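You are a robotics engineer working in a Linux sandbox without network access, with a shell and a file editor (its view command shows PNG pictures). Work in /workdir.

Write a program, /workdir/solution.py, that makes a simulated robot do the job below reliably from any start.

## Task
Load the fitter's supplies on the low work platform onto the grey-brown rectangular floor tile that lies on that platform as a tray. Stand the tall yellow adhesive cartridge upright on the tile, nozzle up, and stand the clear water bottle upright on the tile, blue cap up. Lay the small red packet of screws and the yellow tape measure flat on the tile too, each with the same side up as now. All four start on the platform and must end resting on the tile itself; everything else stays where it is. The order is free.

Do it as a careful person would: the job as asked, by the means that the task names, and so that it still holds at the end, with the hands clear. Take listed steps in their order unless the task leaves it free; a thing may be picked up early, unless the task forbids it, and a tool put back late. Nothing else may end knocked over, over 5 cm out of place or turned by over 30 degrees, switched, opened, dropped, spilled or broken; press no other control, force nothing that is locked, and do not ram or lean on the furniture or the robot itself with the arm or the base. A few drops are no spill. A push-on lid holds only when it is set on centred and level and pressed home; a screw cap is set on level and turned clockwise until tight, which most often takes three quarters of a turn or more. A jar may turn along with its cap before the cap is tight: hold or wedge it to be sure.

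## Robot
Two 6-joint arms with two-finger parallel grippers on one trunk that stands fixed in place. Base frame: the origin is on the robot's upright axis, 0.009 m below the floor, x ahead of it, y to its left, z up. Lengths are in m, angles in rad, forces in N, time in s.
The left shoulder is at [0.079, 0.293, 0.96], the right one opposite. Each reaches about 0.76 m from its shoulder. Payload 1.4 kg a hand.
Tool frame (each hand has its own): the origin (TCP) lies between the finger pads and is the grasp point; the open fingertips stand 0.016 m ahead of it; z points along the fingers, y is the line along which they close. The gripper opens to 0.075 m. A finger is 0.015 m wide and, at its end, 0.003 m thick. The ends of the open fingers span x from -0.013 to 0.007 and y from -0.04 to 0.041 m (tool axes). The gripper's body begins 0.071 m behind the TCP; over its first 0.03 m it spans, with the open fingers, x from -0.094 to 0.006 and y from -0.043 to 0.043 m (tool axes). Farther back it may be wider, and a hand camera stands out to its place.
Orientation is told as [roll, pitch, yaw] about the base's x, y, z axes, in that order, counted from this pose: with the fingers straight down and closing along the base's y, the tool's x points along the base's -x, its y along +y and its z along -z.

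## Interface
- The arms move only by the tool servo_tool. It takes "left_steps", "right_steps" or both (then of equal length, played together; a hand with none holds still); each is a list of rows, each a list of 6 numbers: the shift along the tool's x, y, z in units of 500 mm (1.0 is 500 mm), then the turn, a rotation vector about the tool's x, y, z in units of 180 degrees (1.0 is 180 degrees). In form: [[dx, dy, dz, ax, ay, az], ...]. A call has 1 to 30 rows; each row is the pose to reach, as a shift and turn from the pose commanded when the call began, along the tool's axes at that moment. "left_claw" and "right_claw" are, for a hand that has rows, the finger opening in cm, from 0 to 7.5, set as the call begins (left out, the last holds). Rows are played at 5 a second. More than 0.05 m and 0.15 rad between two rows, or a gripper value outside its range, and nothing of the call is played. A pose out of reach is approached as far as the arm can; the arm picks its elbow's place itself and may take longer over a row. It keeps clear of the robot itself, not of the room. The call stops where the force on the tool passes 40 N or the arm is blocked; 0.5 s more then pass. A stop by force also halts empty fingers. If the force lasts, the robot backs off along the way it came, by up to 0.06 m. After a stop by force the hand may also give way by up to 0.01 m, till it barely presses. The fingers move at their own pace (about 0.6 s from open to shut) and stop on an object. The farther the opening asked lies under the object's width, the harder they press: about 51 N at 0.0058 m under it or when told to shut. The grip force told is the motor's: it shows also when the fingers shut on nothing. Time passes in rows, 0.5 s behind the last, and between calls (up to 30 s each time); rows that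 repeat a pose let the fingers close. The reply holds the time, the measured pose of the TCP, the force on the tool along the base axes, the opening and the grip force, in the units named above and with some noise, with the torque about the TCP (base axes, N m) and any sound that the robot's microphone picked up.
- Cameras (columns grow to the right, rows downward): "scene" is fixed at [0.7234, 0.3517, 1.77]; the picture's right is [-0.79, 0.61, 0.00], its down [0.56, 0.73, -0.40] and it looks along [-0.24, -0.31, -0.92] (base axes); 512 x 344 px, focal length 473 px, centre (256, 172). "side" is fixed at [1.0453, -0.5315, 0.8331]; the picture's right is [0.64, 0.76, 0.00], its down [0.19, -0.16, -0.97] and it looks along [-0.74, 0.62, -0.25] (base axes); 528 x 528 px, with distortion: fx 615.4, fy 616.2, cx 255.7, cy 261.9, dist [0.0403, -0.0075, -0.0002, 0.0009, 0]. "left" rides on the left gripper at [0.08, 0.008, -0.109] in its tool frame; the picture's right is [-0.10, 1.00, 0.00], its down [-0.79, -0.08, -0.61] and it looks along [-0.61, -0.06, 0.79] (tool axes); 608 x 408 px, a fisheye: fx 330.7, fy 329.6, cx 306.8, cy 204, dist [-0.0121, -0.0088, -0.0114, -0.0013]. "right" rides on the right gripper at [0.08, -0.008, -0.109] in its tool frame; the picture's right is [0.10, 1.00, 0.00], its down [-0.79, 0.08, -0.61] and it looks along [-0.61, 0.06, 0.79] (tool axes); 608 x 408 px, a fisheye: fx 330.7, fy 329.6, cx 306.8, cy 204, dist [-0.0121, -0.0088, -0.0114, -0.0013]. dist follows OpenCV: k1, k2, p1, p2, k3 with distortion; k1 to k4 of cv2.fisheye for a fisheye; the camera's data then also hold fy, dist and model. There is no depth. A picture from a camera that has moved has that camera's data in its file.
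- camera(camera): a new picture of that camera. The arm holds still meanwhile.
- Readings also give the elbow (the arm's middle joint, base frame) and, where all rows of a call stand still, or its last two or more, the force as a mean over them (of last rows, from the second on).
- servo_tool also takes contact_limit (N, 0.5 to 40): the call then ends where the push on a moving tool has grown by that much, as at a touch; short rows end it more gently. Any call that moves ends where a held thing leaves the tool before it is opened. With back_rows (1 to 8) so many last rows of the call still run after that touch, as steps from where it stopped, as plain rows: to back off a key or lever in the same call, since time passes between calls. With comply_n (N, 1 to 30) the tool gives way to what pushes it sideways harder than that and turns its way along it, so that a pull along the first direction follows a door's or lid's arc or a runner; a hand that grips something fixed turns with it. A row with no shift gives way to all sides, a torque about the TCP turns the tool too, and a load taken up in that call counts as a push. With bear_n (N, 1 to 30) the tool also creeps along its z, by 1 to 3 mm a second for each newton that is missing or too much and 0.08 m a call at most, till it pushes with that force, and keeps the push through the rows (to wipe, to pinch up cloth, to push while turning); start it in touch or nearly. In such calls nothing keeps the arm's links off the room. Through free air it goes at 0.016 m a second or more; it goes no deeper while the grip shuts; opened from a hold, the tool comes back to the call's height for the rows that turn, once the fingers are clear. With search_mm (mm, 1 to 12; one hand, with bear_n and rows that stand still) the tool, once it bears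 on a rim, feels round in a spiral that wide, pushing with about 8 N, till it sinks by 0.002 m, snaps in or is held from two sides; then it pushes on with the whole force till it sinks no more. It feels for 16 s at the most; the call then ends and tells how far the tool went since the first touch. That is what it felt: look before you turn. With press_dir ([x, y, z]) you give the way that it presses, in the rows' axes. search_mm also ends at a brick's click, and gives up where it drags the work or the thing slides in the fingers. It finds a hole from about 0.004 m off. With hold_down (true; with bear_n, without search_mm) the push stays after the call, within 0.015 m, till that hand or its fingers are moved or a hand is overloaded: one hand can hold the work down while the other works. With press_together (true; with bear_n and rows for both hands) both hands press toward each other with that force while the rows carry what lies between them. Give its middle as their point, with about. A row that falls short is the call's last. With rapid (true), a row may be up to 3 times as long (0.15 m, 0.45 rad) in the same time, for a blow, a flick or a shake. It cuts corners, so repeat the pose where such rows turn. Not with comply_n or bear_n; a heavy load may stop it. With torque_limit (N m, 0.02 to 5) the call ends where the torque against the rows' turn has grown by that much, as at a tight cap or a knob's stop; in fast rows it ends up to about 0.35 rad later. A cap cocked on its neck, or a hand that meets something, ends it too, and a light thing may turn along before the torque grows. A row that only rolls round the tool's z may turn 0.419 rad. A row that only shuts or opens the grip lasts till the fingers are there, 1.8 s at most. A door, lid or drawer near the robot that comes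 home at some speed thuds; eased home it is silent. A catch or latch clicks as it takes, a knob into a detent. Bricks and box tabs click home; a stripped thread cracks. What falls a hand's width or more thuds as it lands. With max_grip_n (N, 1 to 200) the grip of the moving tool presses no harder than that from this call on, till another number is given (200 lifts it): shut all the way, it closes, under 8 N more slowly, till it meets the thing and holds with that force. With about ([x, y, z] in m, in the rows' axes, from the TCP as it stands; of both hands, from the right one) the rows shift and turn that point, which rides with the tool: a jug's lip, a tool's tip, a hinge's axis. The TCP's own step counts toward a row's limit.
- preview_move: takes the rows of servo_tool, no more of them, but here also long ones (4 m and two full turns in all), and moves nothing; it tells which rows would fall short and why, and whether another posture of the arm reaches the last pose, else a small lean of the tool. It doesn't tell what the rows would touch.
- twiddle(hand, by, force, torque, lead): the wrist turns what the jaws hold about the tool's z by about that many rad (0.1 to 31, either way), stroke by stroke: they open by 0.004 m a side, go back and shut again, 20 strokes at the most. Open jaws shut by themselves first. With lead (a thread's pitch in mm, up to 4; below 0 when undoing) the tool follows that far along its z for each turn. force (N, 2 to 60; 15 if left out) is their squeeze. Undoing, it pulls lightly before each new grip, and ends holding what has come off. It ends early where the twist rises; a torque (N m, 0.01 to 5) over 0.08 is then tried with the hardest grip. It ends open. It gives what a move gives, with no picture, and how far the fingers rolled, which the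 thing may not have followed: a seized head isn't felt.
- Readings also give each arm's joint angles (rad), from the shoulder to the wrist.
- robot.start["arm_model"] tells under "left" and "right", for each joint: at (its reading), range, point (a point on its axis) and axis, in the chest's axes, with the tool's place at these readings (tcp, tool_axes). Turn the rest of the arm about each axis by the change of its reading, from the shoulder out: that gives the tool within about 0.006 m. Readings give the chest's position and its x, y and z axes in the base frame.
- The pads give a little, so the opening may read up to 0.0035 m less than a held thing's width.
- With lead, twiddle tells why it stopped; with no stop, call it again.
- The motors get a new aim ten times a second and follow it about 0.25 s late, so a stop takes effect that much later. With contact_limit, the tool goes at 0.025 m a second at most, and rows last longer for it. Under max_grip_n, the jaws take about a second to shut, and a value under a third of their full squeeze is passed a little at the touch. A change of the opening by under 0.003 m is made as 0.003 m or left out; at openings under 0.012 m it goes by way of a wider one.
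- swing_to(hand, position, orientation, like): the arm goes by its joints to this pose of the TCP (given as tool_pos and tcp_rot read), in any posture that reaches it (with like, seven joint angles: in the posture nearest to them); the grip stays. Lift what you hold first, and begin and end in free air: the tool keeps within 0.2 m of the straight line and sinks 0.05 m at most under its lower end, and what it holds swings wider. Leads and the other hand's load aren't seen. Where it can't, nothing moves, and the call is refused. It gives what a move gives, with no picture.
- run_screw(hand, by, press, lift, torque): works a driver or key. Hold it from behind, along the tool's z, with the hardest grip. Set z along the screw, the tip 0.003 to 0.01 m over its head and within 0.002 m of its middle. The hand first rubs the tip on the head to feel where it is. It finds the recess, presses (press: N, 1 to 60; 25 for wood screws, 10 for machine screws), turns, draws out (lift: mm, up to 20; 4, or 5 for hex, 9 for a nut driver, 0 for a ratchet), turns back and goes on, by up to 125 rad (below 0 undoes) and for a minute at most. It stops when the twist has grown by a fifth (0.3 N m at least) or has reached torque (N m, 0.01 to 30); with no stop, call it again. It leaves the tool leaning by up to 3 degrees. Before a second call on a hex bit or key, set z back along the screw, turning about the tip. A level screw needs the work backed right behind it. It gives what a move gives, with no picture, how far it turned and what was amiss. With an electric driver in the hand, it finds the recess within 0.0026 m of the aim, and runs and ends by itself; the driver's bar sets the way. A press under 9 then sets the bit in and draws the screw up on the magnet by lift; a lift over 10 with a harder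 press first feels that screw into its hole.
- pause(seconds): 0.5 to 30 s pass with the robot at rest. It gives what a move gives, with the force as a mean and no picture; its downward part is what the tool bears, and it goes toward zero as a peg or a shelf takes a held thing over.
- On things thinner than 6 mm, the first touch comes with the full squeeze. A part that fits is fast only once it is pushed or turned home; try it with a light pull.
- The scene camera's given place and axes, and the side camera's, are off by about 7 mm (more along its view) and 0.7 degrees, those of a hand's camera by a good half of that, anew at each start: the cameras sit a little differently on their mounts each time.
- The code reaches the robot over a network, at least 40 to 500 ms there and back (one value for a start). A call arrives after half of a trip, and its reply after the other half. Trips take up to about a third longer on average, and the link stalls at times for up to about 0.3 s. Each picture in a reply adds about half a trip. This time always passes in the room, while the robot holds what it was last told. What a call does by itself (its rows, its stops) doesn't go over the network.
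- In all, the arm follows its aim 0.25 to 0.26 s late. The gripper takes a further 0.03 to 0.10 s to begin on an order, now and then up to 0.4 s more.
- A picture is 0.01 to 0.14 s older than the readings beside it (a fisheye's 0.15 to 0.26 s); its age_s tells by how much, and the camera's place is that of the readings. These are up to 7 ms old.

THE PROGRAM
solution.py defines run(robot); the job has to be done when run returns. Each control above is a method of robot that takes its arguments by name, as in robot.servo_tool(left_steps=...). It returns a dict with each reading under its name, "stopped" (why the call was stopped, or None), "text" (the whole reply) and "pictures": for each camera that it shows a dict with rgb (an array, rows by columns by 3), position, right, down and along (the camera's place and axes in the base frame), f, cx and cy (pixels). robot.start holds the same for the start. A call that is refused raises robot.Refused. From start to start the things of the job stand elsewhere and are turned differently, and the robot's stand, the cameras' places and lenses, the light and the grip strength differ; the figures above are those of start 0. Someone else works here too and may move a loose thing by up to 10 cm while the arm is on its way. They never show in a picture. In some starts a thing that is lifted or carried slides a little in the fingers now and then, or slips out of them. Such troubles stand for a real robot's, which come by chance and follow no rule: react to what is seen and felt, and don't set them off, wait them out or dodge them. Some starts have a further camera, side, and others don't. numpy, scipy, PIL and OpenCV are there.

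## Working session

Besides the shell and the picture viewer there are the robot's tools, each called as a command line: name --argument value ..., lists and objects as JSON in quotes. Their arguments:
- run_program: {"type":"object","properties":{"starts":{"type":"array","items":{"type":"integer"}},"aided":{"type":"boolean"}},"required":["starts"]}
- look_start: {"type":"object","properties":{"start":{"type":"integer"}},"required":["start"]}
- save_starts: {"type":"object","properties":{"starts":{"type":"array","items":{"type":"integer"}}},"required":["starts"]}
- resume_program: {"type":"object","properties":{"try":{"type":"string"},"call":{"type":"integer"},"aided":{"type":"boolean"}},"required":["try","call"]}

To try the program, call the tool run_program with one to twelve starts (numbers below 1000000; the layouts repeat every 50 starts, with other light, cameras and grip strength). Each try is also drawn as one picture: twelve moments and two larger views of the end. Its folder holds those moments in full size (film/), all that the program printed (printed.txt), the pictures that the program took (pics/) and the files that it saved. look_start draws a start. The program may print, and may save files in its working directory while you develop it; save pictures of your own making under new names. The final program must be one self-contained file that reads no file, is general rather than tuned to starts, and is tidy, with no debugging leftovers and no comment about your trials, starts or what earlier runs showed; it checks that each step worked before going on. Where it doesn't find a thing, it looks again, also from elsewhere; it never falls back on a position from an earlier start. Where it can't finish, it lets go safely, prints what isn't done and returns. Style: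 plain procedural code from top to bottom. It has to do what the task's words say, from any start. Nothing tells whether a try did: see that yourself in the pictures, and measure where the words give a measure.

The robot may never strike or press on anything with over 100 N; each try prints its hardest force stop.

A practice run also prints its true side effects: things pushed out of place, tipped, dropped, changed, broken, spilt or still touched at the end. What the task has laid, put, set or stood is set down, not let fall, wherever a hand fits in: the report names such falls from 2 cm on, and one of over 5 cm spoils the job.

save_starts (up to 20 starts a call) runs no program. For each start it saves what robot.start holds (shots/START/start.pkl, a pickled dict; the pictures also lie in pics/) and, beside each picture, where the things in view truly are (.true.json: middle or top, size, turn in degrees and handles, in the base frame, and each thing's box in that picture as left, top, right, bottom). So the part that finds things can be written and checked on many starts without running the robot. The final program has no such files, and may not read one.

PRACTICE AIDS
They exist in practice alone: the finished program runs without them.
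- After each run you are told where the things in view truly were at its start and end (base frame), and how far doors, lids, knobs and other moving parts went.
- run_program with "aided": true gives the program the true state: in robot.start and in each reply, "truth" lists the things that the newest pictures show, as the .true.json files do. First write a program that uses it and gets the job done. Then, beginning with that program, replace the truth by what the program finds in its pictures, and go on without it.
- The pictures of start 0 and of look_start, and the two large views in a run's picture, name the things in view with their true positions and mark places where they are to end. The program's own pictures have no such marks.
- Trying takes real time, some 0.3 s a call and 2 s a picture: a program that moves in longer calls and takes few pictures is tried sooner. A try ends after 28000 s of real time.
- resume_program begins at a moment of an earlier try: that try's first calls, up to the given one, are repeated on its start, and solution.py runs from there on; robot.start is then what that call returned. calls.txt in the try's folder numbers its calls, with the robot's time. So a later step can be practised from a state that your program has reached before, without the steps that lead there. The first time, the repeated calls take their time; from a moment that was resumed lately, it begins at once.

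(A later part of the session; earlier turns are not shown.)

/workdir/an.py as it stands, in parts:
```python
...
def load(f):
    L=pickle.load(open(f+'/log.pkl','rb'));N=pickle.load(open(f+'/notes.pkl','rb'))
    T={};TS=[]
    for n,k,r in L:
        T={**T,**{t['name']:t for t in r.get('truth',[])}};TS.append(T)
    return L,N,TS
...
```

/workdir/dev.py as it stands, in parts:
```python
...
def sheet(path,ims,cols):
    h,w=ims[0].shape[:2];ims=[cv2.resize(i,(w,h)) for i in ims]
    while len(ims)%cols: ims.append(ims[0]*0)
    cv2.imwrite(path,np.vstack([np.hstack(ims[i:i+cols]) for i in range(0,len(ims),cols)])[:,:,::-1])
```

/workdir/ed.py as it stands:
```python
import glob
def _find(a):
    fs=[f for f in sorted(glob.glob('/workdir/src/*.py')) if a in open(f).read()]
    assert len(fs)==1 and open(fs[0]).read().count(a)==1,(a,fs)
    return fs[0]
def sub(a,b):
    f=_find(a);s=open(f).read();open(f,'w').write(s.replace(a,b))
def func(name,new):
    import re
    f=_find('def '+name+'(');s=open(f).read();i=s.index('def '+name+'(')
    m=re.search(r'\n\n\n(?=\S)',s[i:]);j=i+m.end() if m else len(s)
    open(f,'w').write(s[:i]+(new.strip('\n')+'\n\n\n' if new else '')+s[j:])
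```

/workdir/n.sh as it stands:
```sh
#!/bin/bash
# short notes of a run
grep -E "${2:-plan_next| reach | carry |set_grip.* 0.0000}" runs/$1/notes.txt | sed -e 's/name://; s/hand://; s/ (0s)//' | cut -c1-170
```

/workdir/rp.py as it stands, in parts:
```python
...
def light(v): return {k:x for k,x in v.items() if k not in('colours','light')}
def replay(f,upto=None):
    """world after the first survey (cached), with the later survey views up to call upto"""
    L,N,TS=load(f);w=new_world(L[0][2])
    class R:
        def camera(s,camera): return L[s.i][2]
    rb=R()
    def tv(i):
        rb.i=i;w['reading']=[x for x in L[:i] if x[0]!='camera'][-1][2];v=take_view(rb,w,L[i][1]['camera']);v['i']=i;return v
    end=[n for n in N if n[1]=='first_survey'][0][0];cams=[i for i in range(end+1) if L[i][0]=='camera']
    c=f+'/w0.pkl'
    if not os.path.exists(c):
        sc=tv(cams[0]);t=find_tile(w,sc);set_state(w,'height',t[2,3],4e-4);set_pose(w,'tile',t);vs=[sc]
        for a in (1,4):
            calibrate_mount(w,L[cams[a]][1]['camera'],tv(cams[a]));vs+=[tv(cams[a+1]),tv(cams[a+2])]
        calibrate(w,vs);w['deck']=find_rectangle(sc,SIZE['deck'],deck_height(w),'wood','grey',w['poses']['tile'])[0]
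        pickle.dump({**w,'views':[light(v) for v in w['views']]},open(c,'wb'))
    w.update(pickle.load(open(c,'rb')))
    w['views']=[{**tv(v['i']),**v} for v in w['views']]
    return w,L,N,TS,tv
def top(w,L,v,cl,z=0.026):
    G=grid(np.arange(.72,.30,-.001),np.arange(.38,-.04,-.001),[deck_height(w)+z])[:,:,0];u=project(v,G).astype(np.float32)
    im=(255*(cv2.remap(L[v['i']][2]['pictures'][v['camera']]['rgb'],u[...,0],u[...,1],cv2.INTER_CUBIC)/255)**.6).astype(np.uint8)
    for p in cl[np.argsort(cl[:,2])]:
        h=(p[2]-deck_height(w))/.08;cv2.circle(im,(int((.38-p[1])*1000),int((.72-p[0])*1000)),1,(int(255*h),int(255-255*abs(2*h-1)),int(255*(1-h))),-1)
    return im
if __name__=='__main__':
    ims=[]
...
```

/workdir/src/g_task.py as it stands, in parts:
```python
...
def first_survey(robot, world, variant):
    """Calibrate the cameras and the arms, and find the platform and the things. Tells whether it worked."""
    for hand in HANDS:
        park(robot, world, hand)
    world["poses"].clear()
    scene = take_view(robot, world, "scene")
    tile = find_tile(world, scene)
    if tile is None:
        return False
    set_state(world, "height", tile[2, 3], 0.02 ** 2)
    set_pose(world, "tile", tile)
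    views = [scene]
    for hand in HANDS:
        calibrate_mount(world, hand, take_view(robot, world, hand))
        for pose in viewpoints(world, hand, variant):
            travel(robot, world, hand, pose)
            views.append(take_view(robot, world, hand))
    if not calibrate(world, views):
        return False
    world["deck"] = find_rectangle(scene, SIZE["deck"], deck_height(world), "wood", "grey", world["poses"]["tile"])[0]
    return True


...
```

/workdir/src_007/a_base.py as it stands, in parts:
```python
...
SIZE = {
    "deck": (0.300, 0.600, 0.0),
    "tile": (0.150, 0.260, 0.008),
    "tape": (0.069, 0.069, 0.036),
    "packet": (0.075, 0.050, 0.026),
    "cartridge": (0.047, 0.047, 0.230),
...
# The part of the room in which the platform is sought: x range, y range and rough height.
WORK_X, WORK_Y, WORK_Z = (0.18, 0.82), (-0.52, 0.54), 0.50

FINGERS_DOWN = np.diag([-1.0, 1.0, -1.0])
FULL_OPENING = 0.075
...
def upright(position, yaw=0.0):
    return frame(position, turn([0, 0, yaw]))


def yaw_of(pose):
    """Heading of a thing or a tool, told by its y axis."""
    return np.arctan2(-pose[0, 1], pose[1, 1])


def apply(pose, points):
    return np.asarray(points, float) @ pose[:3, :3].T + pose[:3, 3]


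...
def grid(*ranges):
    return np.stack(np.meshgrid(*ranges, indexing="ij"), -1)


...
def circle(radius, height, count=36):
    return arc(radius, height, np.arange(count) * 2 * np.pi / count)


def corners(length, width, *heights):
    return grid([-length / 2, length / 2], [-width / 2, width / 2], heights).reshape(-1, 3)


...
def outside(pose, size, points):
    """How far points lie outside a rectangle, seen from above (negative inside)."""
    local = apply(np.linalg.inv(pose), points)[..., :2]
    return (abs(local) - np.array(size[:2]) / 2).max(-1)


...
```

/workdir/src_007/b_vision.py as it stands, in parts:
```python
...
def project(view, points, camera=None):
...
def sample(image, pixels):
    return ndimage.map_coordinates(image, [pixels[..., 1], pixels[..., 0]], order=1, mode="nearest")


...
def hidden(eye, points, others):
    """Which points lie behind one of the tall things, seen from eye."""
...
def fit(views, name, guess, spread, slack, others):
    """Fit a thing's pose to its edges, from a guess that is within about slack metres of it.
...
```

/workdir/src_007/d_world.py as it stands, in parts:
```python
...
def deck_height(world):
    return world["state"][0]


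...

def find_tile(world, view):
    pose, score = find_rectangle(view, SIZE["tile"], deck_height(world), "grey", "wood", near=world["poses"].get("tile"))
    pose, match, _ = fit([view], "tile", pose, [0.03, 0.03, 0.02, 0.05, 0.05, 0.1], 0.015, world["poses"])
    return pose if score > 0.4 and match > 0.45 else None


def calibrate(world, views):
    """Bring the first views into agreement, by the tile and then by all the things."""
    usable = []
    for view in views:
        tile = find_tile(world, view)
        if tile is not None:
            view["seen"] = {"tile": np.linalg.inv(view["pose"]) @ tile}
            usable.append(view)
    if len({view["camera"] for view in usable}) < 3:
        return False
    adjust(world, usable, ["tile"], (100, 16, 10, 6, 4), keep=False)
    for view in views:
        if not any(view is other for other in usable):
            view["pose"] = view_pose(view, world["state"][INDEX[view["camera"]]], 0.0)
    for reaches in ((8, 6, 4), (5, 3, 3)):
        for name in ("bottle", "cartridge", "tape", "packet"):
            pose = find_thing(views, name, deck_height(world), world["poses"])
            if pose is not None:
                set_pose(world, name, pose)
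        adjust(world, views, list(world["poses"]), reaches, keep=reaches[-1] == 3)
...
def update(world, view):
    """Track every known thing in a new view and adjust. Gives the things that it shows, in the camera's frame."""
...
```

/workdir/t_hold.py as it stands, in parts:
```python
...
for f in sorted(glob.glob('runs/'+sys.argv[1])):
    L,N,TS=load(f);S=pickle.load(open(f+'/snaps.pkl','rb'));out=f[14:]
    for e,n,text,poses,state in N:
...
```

View /workdir/v/p.png

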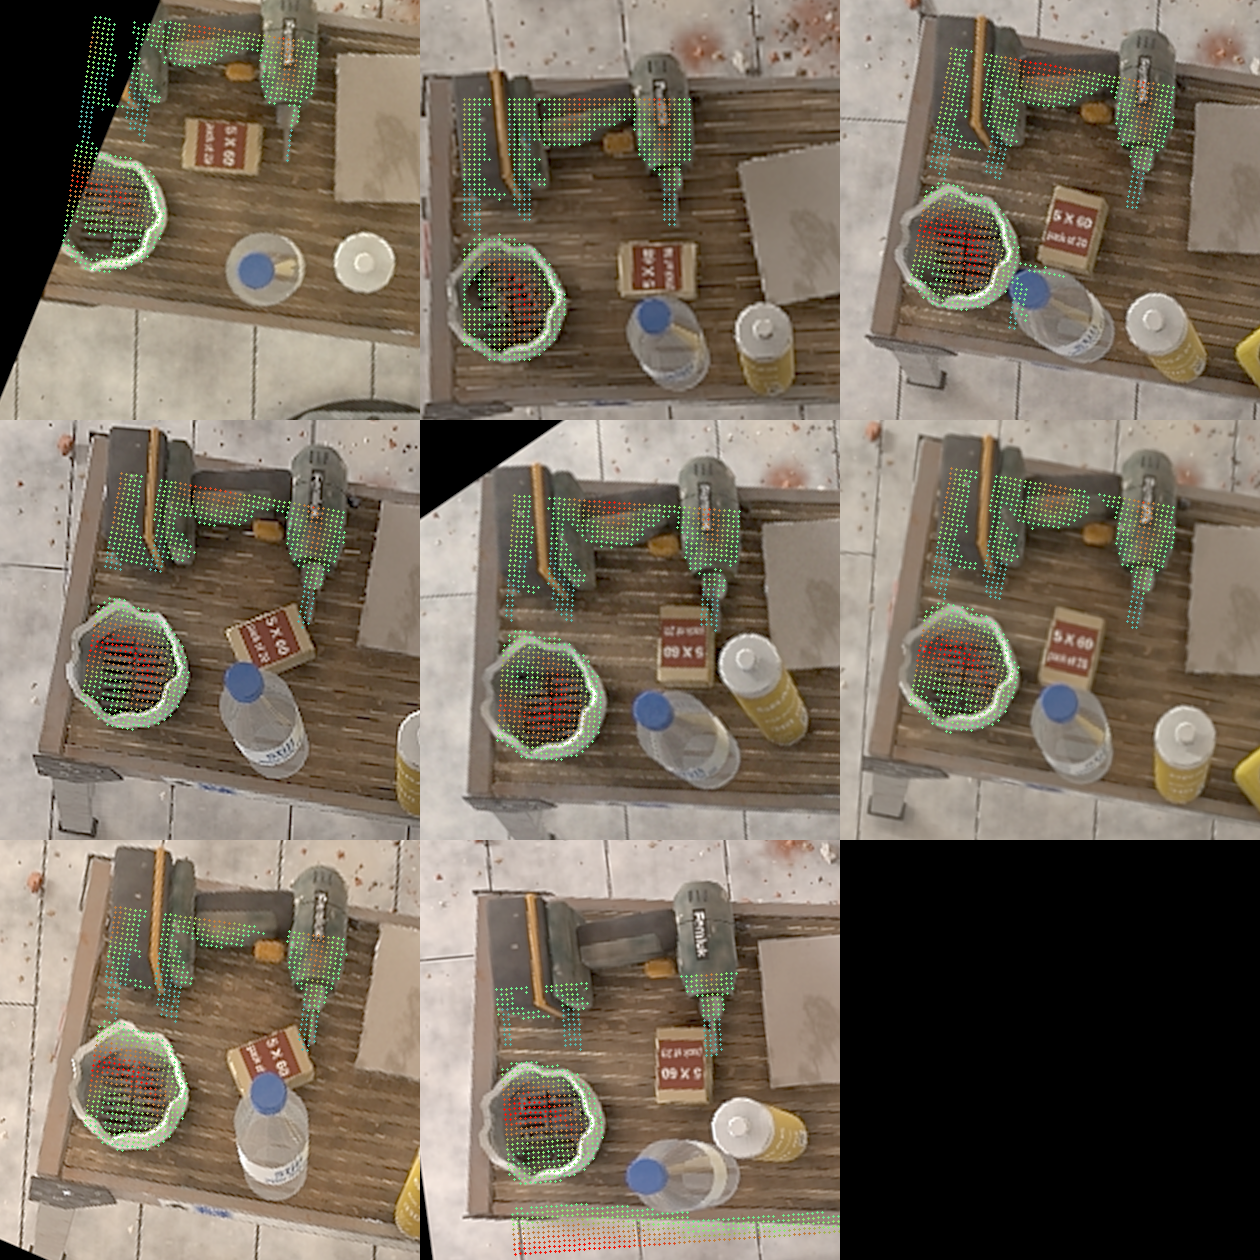

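```bash
cd /workdir && ls runs/007_start19; cat runs/007_start19/printed.txt; ./n.sh 007_start59 'plan_next| reach | carry |carry_path|survey' | tail -12; cat > t_deck.py <<'E'
from rp import *
ims=[]
for f in sorted(glob.glob('runs/'+sys.argv[1])):
    w,L,N,TS,tv=replay(f);v=w['views'][0]
    rgb=L[v['i']][2]['pictures']['scene']['rgb'].copy()
    m=(np.dstack([v['colours']['wood'][0],v['colours']['grey'][0],v['colours']['grey'][0]])*255).astype(np.uint8).copy()
    c=project(v,apply(w['deck'],corners(.3,.6,0)[[0,1,3,2]])).astype(np.int32)
    for im in(rgb,m): cv2.polylines(im,[c],True,(0,0,255),1);ims.append(cv2.resize(im,None,fx=.7,fy=.7))
    print(f,(np.linalg.inv(w['deck'])@w['poses']['tile'])[:2,3],np.degrees(yaw_of(w['deck'])),w['deck'][:2,3])
sheet('v/p.png',ims,4)
E
python t_deck.py '007*'
```

```text
calls.txt
film
film.png
log.pkl
notes.pkl
notes.txt
pics
printed.txt
snaps.pkl
solution.py
w0.pkl
Not on the tile: bottle.
115-114 carry_path bottle [386 95 717 y50 t35] 0.1000 -> ([386 95 746 y50 t35] [443 0 746 y36 t35] [580 -94 746 y22 t35])
115-114 plan_next (bottle packet) -> {bottle right hold:[-1 -2 218 y50 t35] score:-0.1111 target:[582 -94 508 y-29 t0]} (1s)
115-127 reach bottle -> True
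131-130 carry_path bottle [389 99 719 y50 t35] 0.2600 -> ([389 99 746 y50 t35] [446 3 746 y36 t35] [583 -93 746 y22 t35])
131-149 carry bottle [582 -94 508 y-29 t0] -> True
160-164 survey ((right [390 -112 860 y10 t5])) -> None
165-164 carry_path packet [490 119 521 y-0 t42] 0.1000 -> ([490 119 549 y-0 t42] [506 58 549 y0 t42] [521 -2 549 y1 t42])
165-164 plan_next (packet) -> {packet left hold:[-7 0 22 y-0 t42] score:-0.8032 target:[528 -2 508 y1 t0]} (1s)
165-179 reach packet -> True
183-182 carry_path packet [489 119 523 y-1 t42] 0.2600 -> ([489 119 550 y-1 t42] [505 58 550 y0 t42] [521 -2 550 y1 t42])
183-204 carry packet [528 -2 508 y1 t0] -> True
215-219 survey ((left [390 87 861 y-10 t5])) -> None
runs/007_start19 [ 0.0676 -0.102 ] -8.0 [0.54  0.025]
runs/007_start2 [ 0.0273 -0.1332] -0.0 [0.49  0.055]
runs/007_start57 [ 0.0672 -0.1048] -10.0 [0.495 0.015]
runs/007_start58 [ 0.0828 -0.109 ] -10.0 [0.49  0.005]
runs/007_start59 [ 0.0709 -0.1036] -4.0 [0.495 0.015]
runs/007_start7 [ 0.0665 -0.1053] -10.0 [0.495 0.015]
runs/007_start8 [ 0.0821 -0.1117] -8.0 [0.485 0.005]
runs/007_start9 [ 0.0923 -0.1121] 4.0 [0.46  0.015]
```

View /workdir/v/p.png

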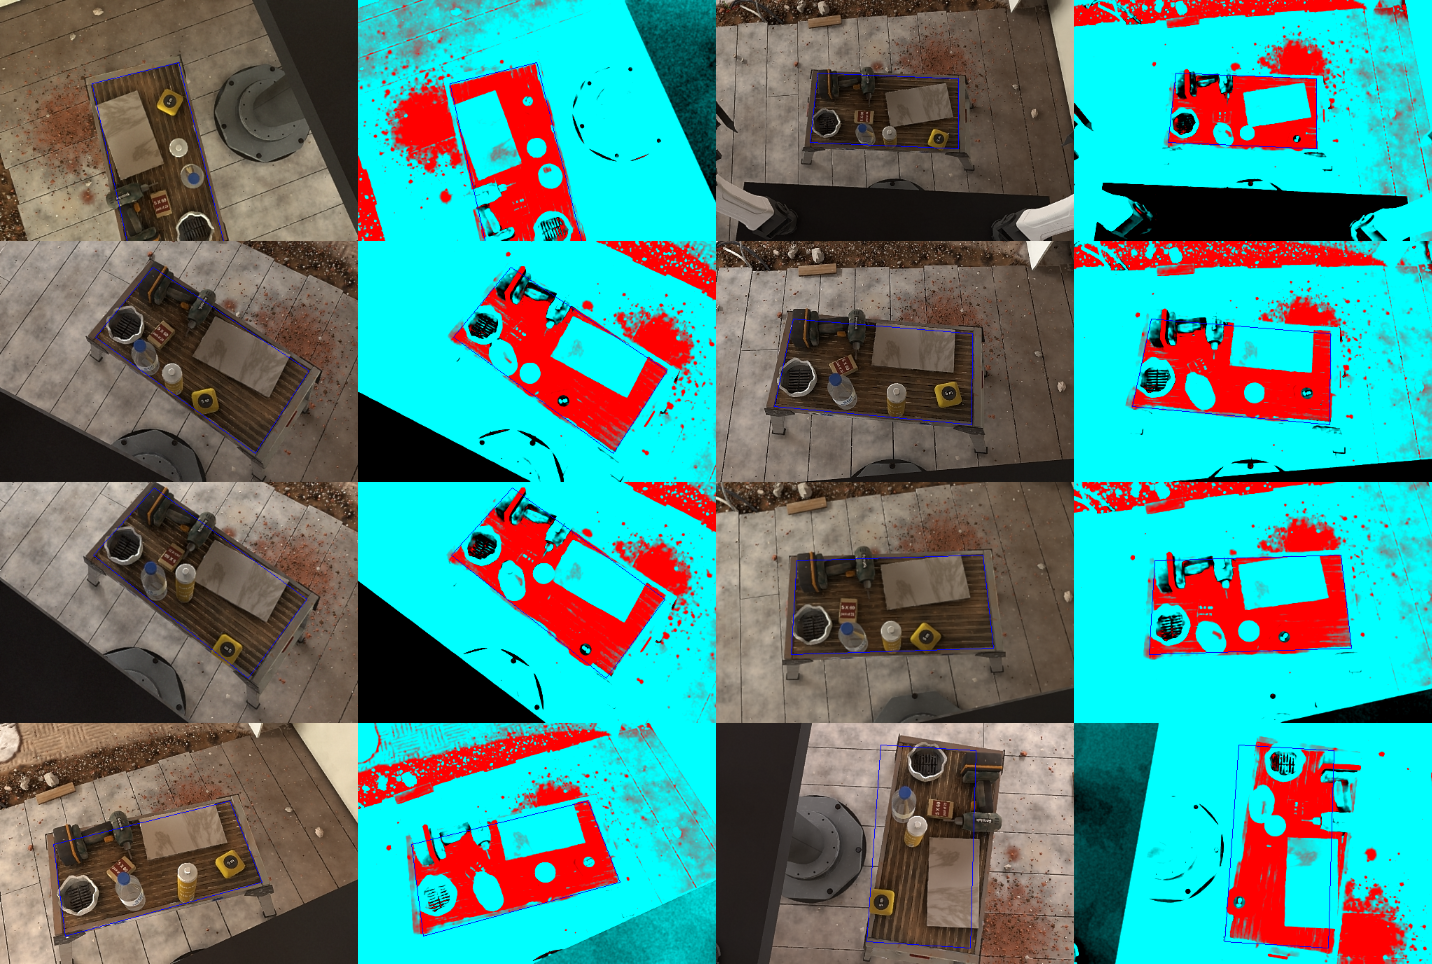

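```bash
cd /workdir && cat > rp2.py <<'E'
from rp import *
def later(f):
    """worlds at each plan_next, with the survey views"""
    w,L,N,TS,tv=replay(f);S=pickle.load(open(f+'/snaps.pkl','rb'));c=f+'/w1.pkl'
    if os.path.exists(c): C=pickle.load(open(c,'rb'))
    else: C={}
    out=[dict(w)];deck=w['deck'];views=w['views']
    for e,n,text,poses,state in N:
        if n!='survey': continue
        a=int(text.split('-')[0]);new=[]
        for i in range(a,e+1):
            if L[i][0]!='camera': continue
            w.update(pickle.loads(pickle.dumps(S[i])));v=tv(i)
            if i not in C:
                update(w,v);v['things']=dict(w['poses']);C[i]=light(v)
            new.append({**v,**C[i]})
        views=views[-10:]+new
        out.append({**w,'views':views,'poses':dict(poses),'state':state,'deck':deck})
    pickle.dump(C,open(c,'wb'))
    return out,L
if __name__=='__main__':
    for f in sorted(glob.glob('runs/'+sys.argv[1])): print(f,len(later(f)[0]))
E
ls runs; (python rp2.py '007*' > /tmp/a.txt 2>&1 &) ; time python rp.py '00[56]*'; cat /tmp/a.txt
```

```text
002_start0
003_start1
003_start10
003_start13
003_start19
003_start3
003_start4
003_start8
004_start0
005_start1
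005_start2
005_start3
005_start4
005_start5
005_start6
006_start10
006_start12
006_start13
006_start17
006_start19
006_start7
006_start8
006_start9
007_start19
007_start2
007_start57
007_start58
007_start59
007_start7
007_start8
007_start9
runs/007_start19 23
runs/007_start2 7
runs/007_start57 8
runs/007_start58 7
runs/007_start59 5
runs/007_start7 7
runs/007_start8 6
runs/007_start9 5
real	3m26.529s
user	3m15.408s
sys	0m6.344s
```

```bash
cd /workdir && cat > t_deck.py <<'E'
from rp import *
ims=[]
for f in sorted(glob.glob('runs/'+sys.argv[1]))[-16:]:
    w,L,N,TS,tv=replay(f)
    G=grid(np.arange(.78,.24,-.002),np.arange(.42,-.38,-.002),[deck_height(w)])[:,:,0]
    a=b=0;mx=0
    for v in w['views']:
        u=project(v,G);o=sample(v['open'],u)*~hidden(v['pose'][:3,3],G,w['poses']);m=sample(v['colours']['wood'][0],u);a=a+o*m;b=b+o;mx=np.maximum(mx,o*m)
    im=(255*np.dstack([a/(b+.01),a/(b+.01),mx])).astype(np.uint8).copy()
    c=apply(w['deck'],corners(.3,.6,0)[[0,1,3,2]]);c=np.c_[(.42-c[:,1])/.002,(.78-c[:,0])/.002].astype(np.int32)
    cv2.polylines(im,[c],True,(255,0,0),1);ims.append(im)
sheet('v/p.png',ims,4)
E
python t_deck.py '00[567]*'
```

```text
(no output)
```

View /workdir/v/p.png

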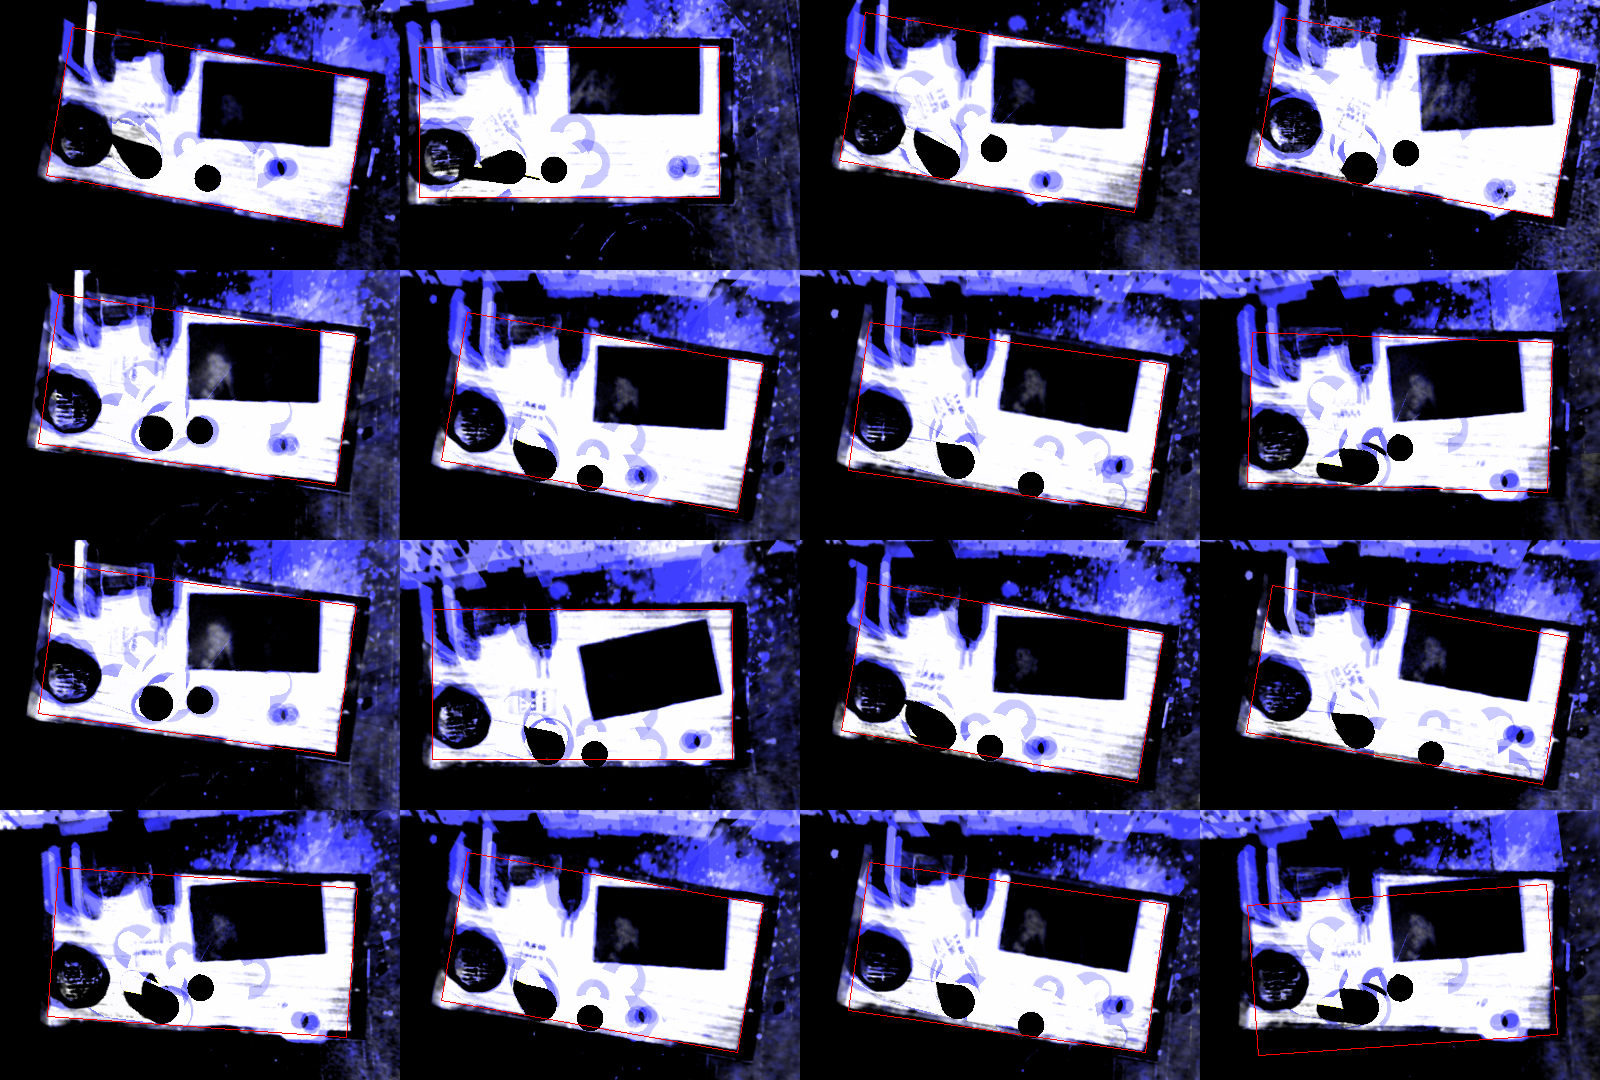

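```bash
cd /workdir && cat > e4.py <<'E'
from ed import *
func('find_rectangle','''
def level_cells(height):
    """A grid over the part of the room in which the platform is sought."""
    return grid(np.arange(*WORK_X, CELL), np.arange(*WORK_Y, CELL), [height])[:, :, 0]


def find_rectangle(cells, size, bands, allowed=True):
    """The pose of a rectangle that collects the highest score on a grid, and that score.

    Each band is a map of scores and the distances outside the rectangle between which its mean counts.
    """
    steps = np.arange(-1, 1.001, 1 / int(np.hypot(*size[:2]) / 2 / CELL + 5))
    offsets = grid(steps, steps, [0.0])[:, :, 0] * CELL * (len(steps) // 2)
    best, best_score = None, -np.inf
    for yaw in np.radians(np.arange(-90, 90, 2)):
        edge, score = outside(upright([0, 0, 0], yaw), size, offsets), np.where(allowed, 0.0, -9.0)
        for scores, inner, outer in bands:
            zone = np.float32((edge > inner) & (edge < outer))
            score = score + cv2.filter2D(np.float32(scores), -1, zone / zone.sum(), borderType=cv2.BORDER_CONSTANT)
        if score.max() > best_score:
            best, best_score = upright(cells.reshape(-1, 3)[score.argmax()] - [0, 0, size[2]], yaw), score.max()
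    return best, best_score
''')
sub('''    steps = np.arange(-1, 1.001, 1 / int(np.hypot(*size[:2]) / 2 / CELL + 5))
    offsets = grid(steps, steps, [0.0])[:, :, 0] * CELL * (len(steps) // 2)
''','''    half = int(np.hypot(*size[:2]) / 2 / CELL) + 5
    offsets = CELL * grid(np.arange(-half, half + 1), np.arange(-half, half + 1), [0])[:, :, 0]
''')
func('find_tile','''
def find_tile(world, view):
    """The tile's pose as one view shows it, or None. A known tile is sought only around its place."""
    cells = level_cells(deck_height(world) + SIZE["tile"][2])
    pixels = project(view, cells)
    grey, wood = ((sample(view["colours"][colour][0], pixels) - 0.5) * sample(view["open"], pixels)
                  for colour in ("grey", "wood"))
    bands = ((grey / 2, -1.0, -0.02), (grey / 2, -0.02, -0.002), (wood, 0.002, 0.02))
    near = "tile" not in world["poses"] or np.linalg.norm(cells - world["poses"]["tile"][:3, 3], axis=-1) < 0.13
    pose, score = find_rectangle(cells, SIZE["tile"], bands, near)
    pose, match, _ = fit([view], "tile", pose, [0.03, 0.03, 0.02, 0.05, 0.05, 0.1], 0.015, world["poses"])
    return pose if score > 0.4 and match > 0.45 else None


def find_deck(world):
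    """The pose of the platform's deck: the rectangle that takes in most of the wood that all views agree on."""
    cells = level_cells(deck_height(world))
    wood, seen = 0.0, 0.01
    for view in world["views"]:
        pixels = project(view, cells)
        in_sight = sample(view["open"], pixels) * ~hidden(view["pose"][:3, 3], cells, world["poses"])
        wood, seen = wood + in_sight * sample(view["colours"]["wood"][0], pixels), seen + in_sight
    near = np.linalg.norm(cells - world["poses"]["tile"][:3, 3], axis=-1) < 0.22
    return find_rectangle(cells, SIZE["deck"], [((wood / seen) ** 3, -1.0, 0.0)], near)[0]
''')
sub('''    world["deck"] = find_rectangle(scene, SIZE["deck"], deck_height(world), "wood", "grey", world["poses"]["tile"])[0]
''','''    world["deck"] = find_deck(world)
''')
sub('"deck": (0.300, 0.600, 0.0)','"deck": (0.315, 0.605, 0.0)')
sub('''WORK_X, WORK_Y, WORK_Z = (0.18, 0.82), (-0.52, 0.54), 0.50
''','''WORK_X, WORK_Y, WORK_Z = (0.18, 0.82), (-0.52, 0.54), 0.50
CELL = 0.005  # of the grids that are laid over it
''')
E
python e4.py; sed -i "s/w\['deck'\]=find_rectangle(sc.*$/w['deck']=None/" rp.py; sed -i "s/^    return w,L,N,TS,tv/    w['deck']=find_deck(w)\n    return w,L,N,TS,tv/" rp.py; sed -i 's/corners(.3,.6,0)/corners(.315,.605,0)/' t_deck.py; time python t_deck.py '00[567]*'
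```

```text
real	0m11.940s
user	0m11.596s
sys	0m0.512s
```

View /workdir/v/p.png

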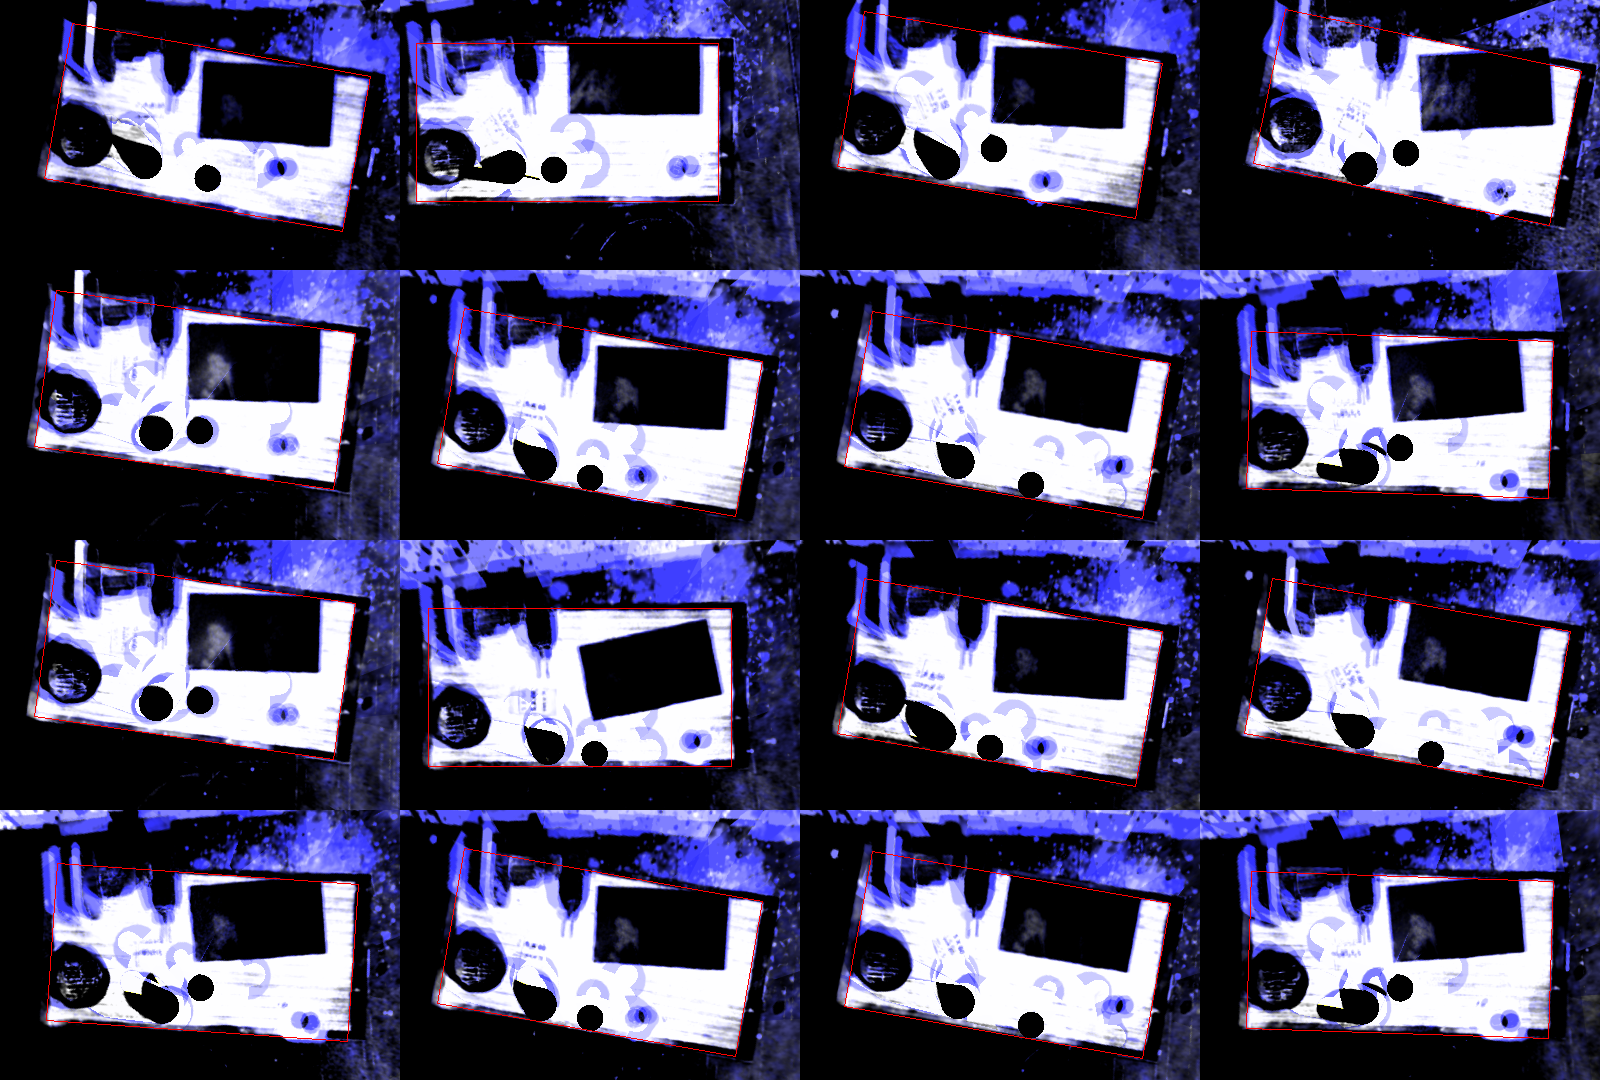

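```bash
cd /workdir && cat > t_bit.py <<'E'
from rp import *
ims=[]
for f in sorted(glob.glob('runs/'+sys.argv[1]))[-20:]:
    w,L,N,TS,tv=replay(f)
    ch=TS[30].get('impact driver chuck')
    if ch is None: continue
    P=upright(ch['centre'],np.arctan2(-ch['axis'][1],-ch['axis'][0]))
    print(f,(np.linalg.inv(w['deck'])@P)[:3,3],np.degrees(yaw_of(P)-yaw_of(w['deck'])).round())
    G=apply(P,grid(np.arange(.14,-.12,-.001),np.arange(.22,-.08,-.001),[0])[:,:,0])
    a=b=0;mx=0
    for v in w['views']:
        u=project(v,G);o=sample(v['open'],u)*~hidden(v['pose'][:3,3],G,w['poses']);m=sample(v['colours']['wood'][0],u);a=a+o*m;b=b+o;mx=np.maximum(mx,o*m)
    im=(255*np.dstack([a/(b+.01),a/(b+.01),mx])).astype(np.uint8).copy()
    im[::20,::20]=(255,0,0);cv2.circle(im,(220,140),3,(255,0,0));ims.append(im)
sheet('v/p.png',ims,5)
E
python t_bit.py '00[567]*'
```

```text
runs/005_start3 [0.0533 0.0699 0.0283] 5.0
runs/005_start4 [0.05   0.071  0.0299] 7.0
runs/005_start5 [0.0518 0.0699 0.0288] 6.0
runs/005_start6 [0.0461 0.0754 0.0286] 8.0
runs/006_start10 [0.0513 0.072  0.0297] 6.0
runs/006_start12 [0.049  0.073  0.0288] 7.0
runs/006_start13 [0.0527 0.0753 0.029 ] 8.0
runs/006_start17 [0.0521 0.0724 0.03  ] 7.0
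runs/006_start19 [0.0504 0.0727 0.0289] 7.0
runs/006_start7 [0.0508 0.0689 0.0289] 7.0
runs/006_start8 [0.055  0.0737 0.0296] 7.0
runs/006_start9 [0.0566 0.07   0.0292] 7.0
runs/007_start19 [0.0504 0.0727 0.0287] 7.0
runs/007_start2 [0.052 0.069 0.029] 7.0
runs/007_start57 [0.0508 0.0689 0.0291] 7.0
runs/007_start58 [0.0501 0.0728 0.0294] 7.0
runs/007_start59 [0.0488 0.0766 0.0292] 9.0
runs/007_start7 [0.0508 0.0689 0.029 ] 7.0
runs/007_start8 [0.055  0.0737 0.0298] 7.0
runs/007_start9 [0.0566 0.07   0.0299] 7.0
```

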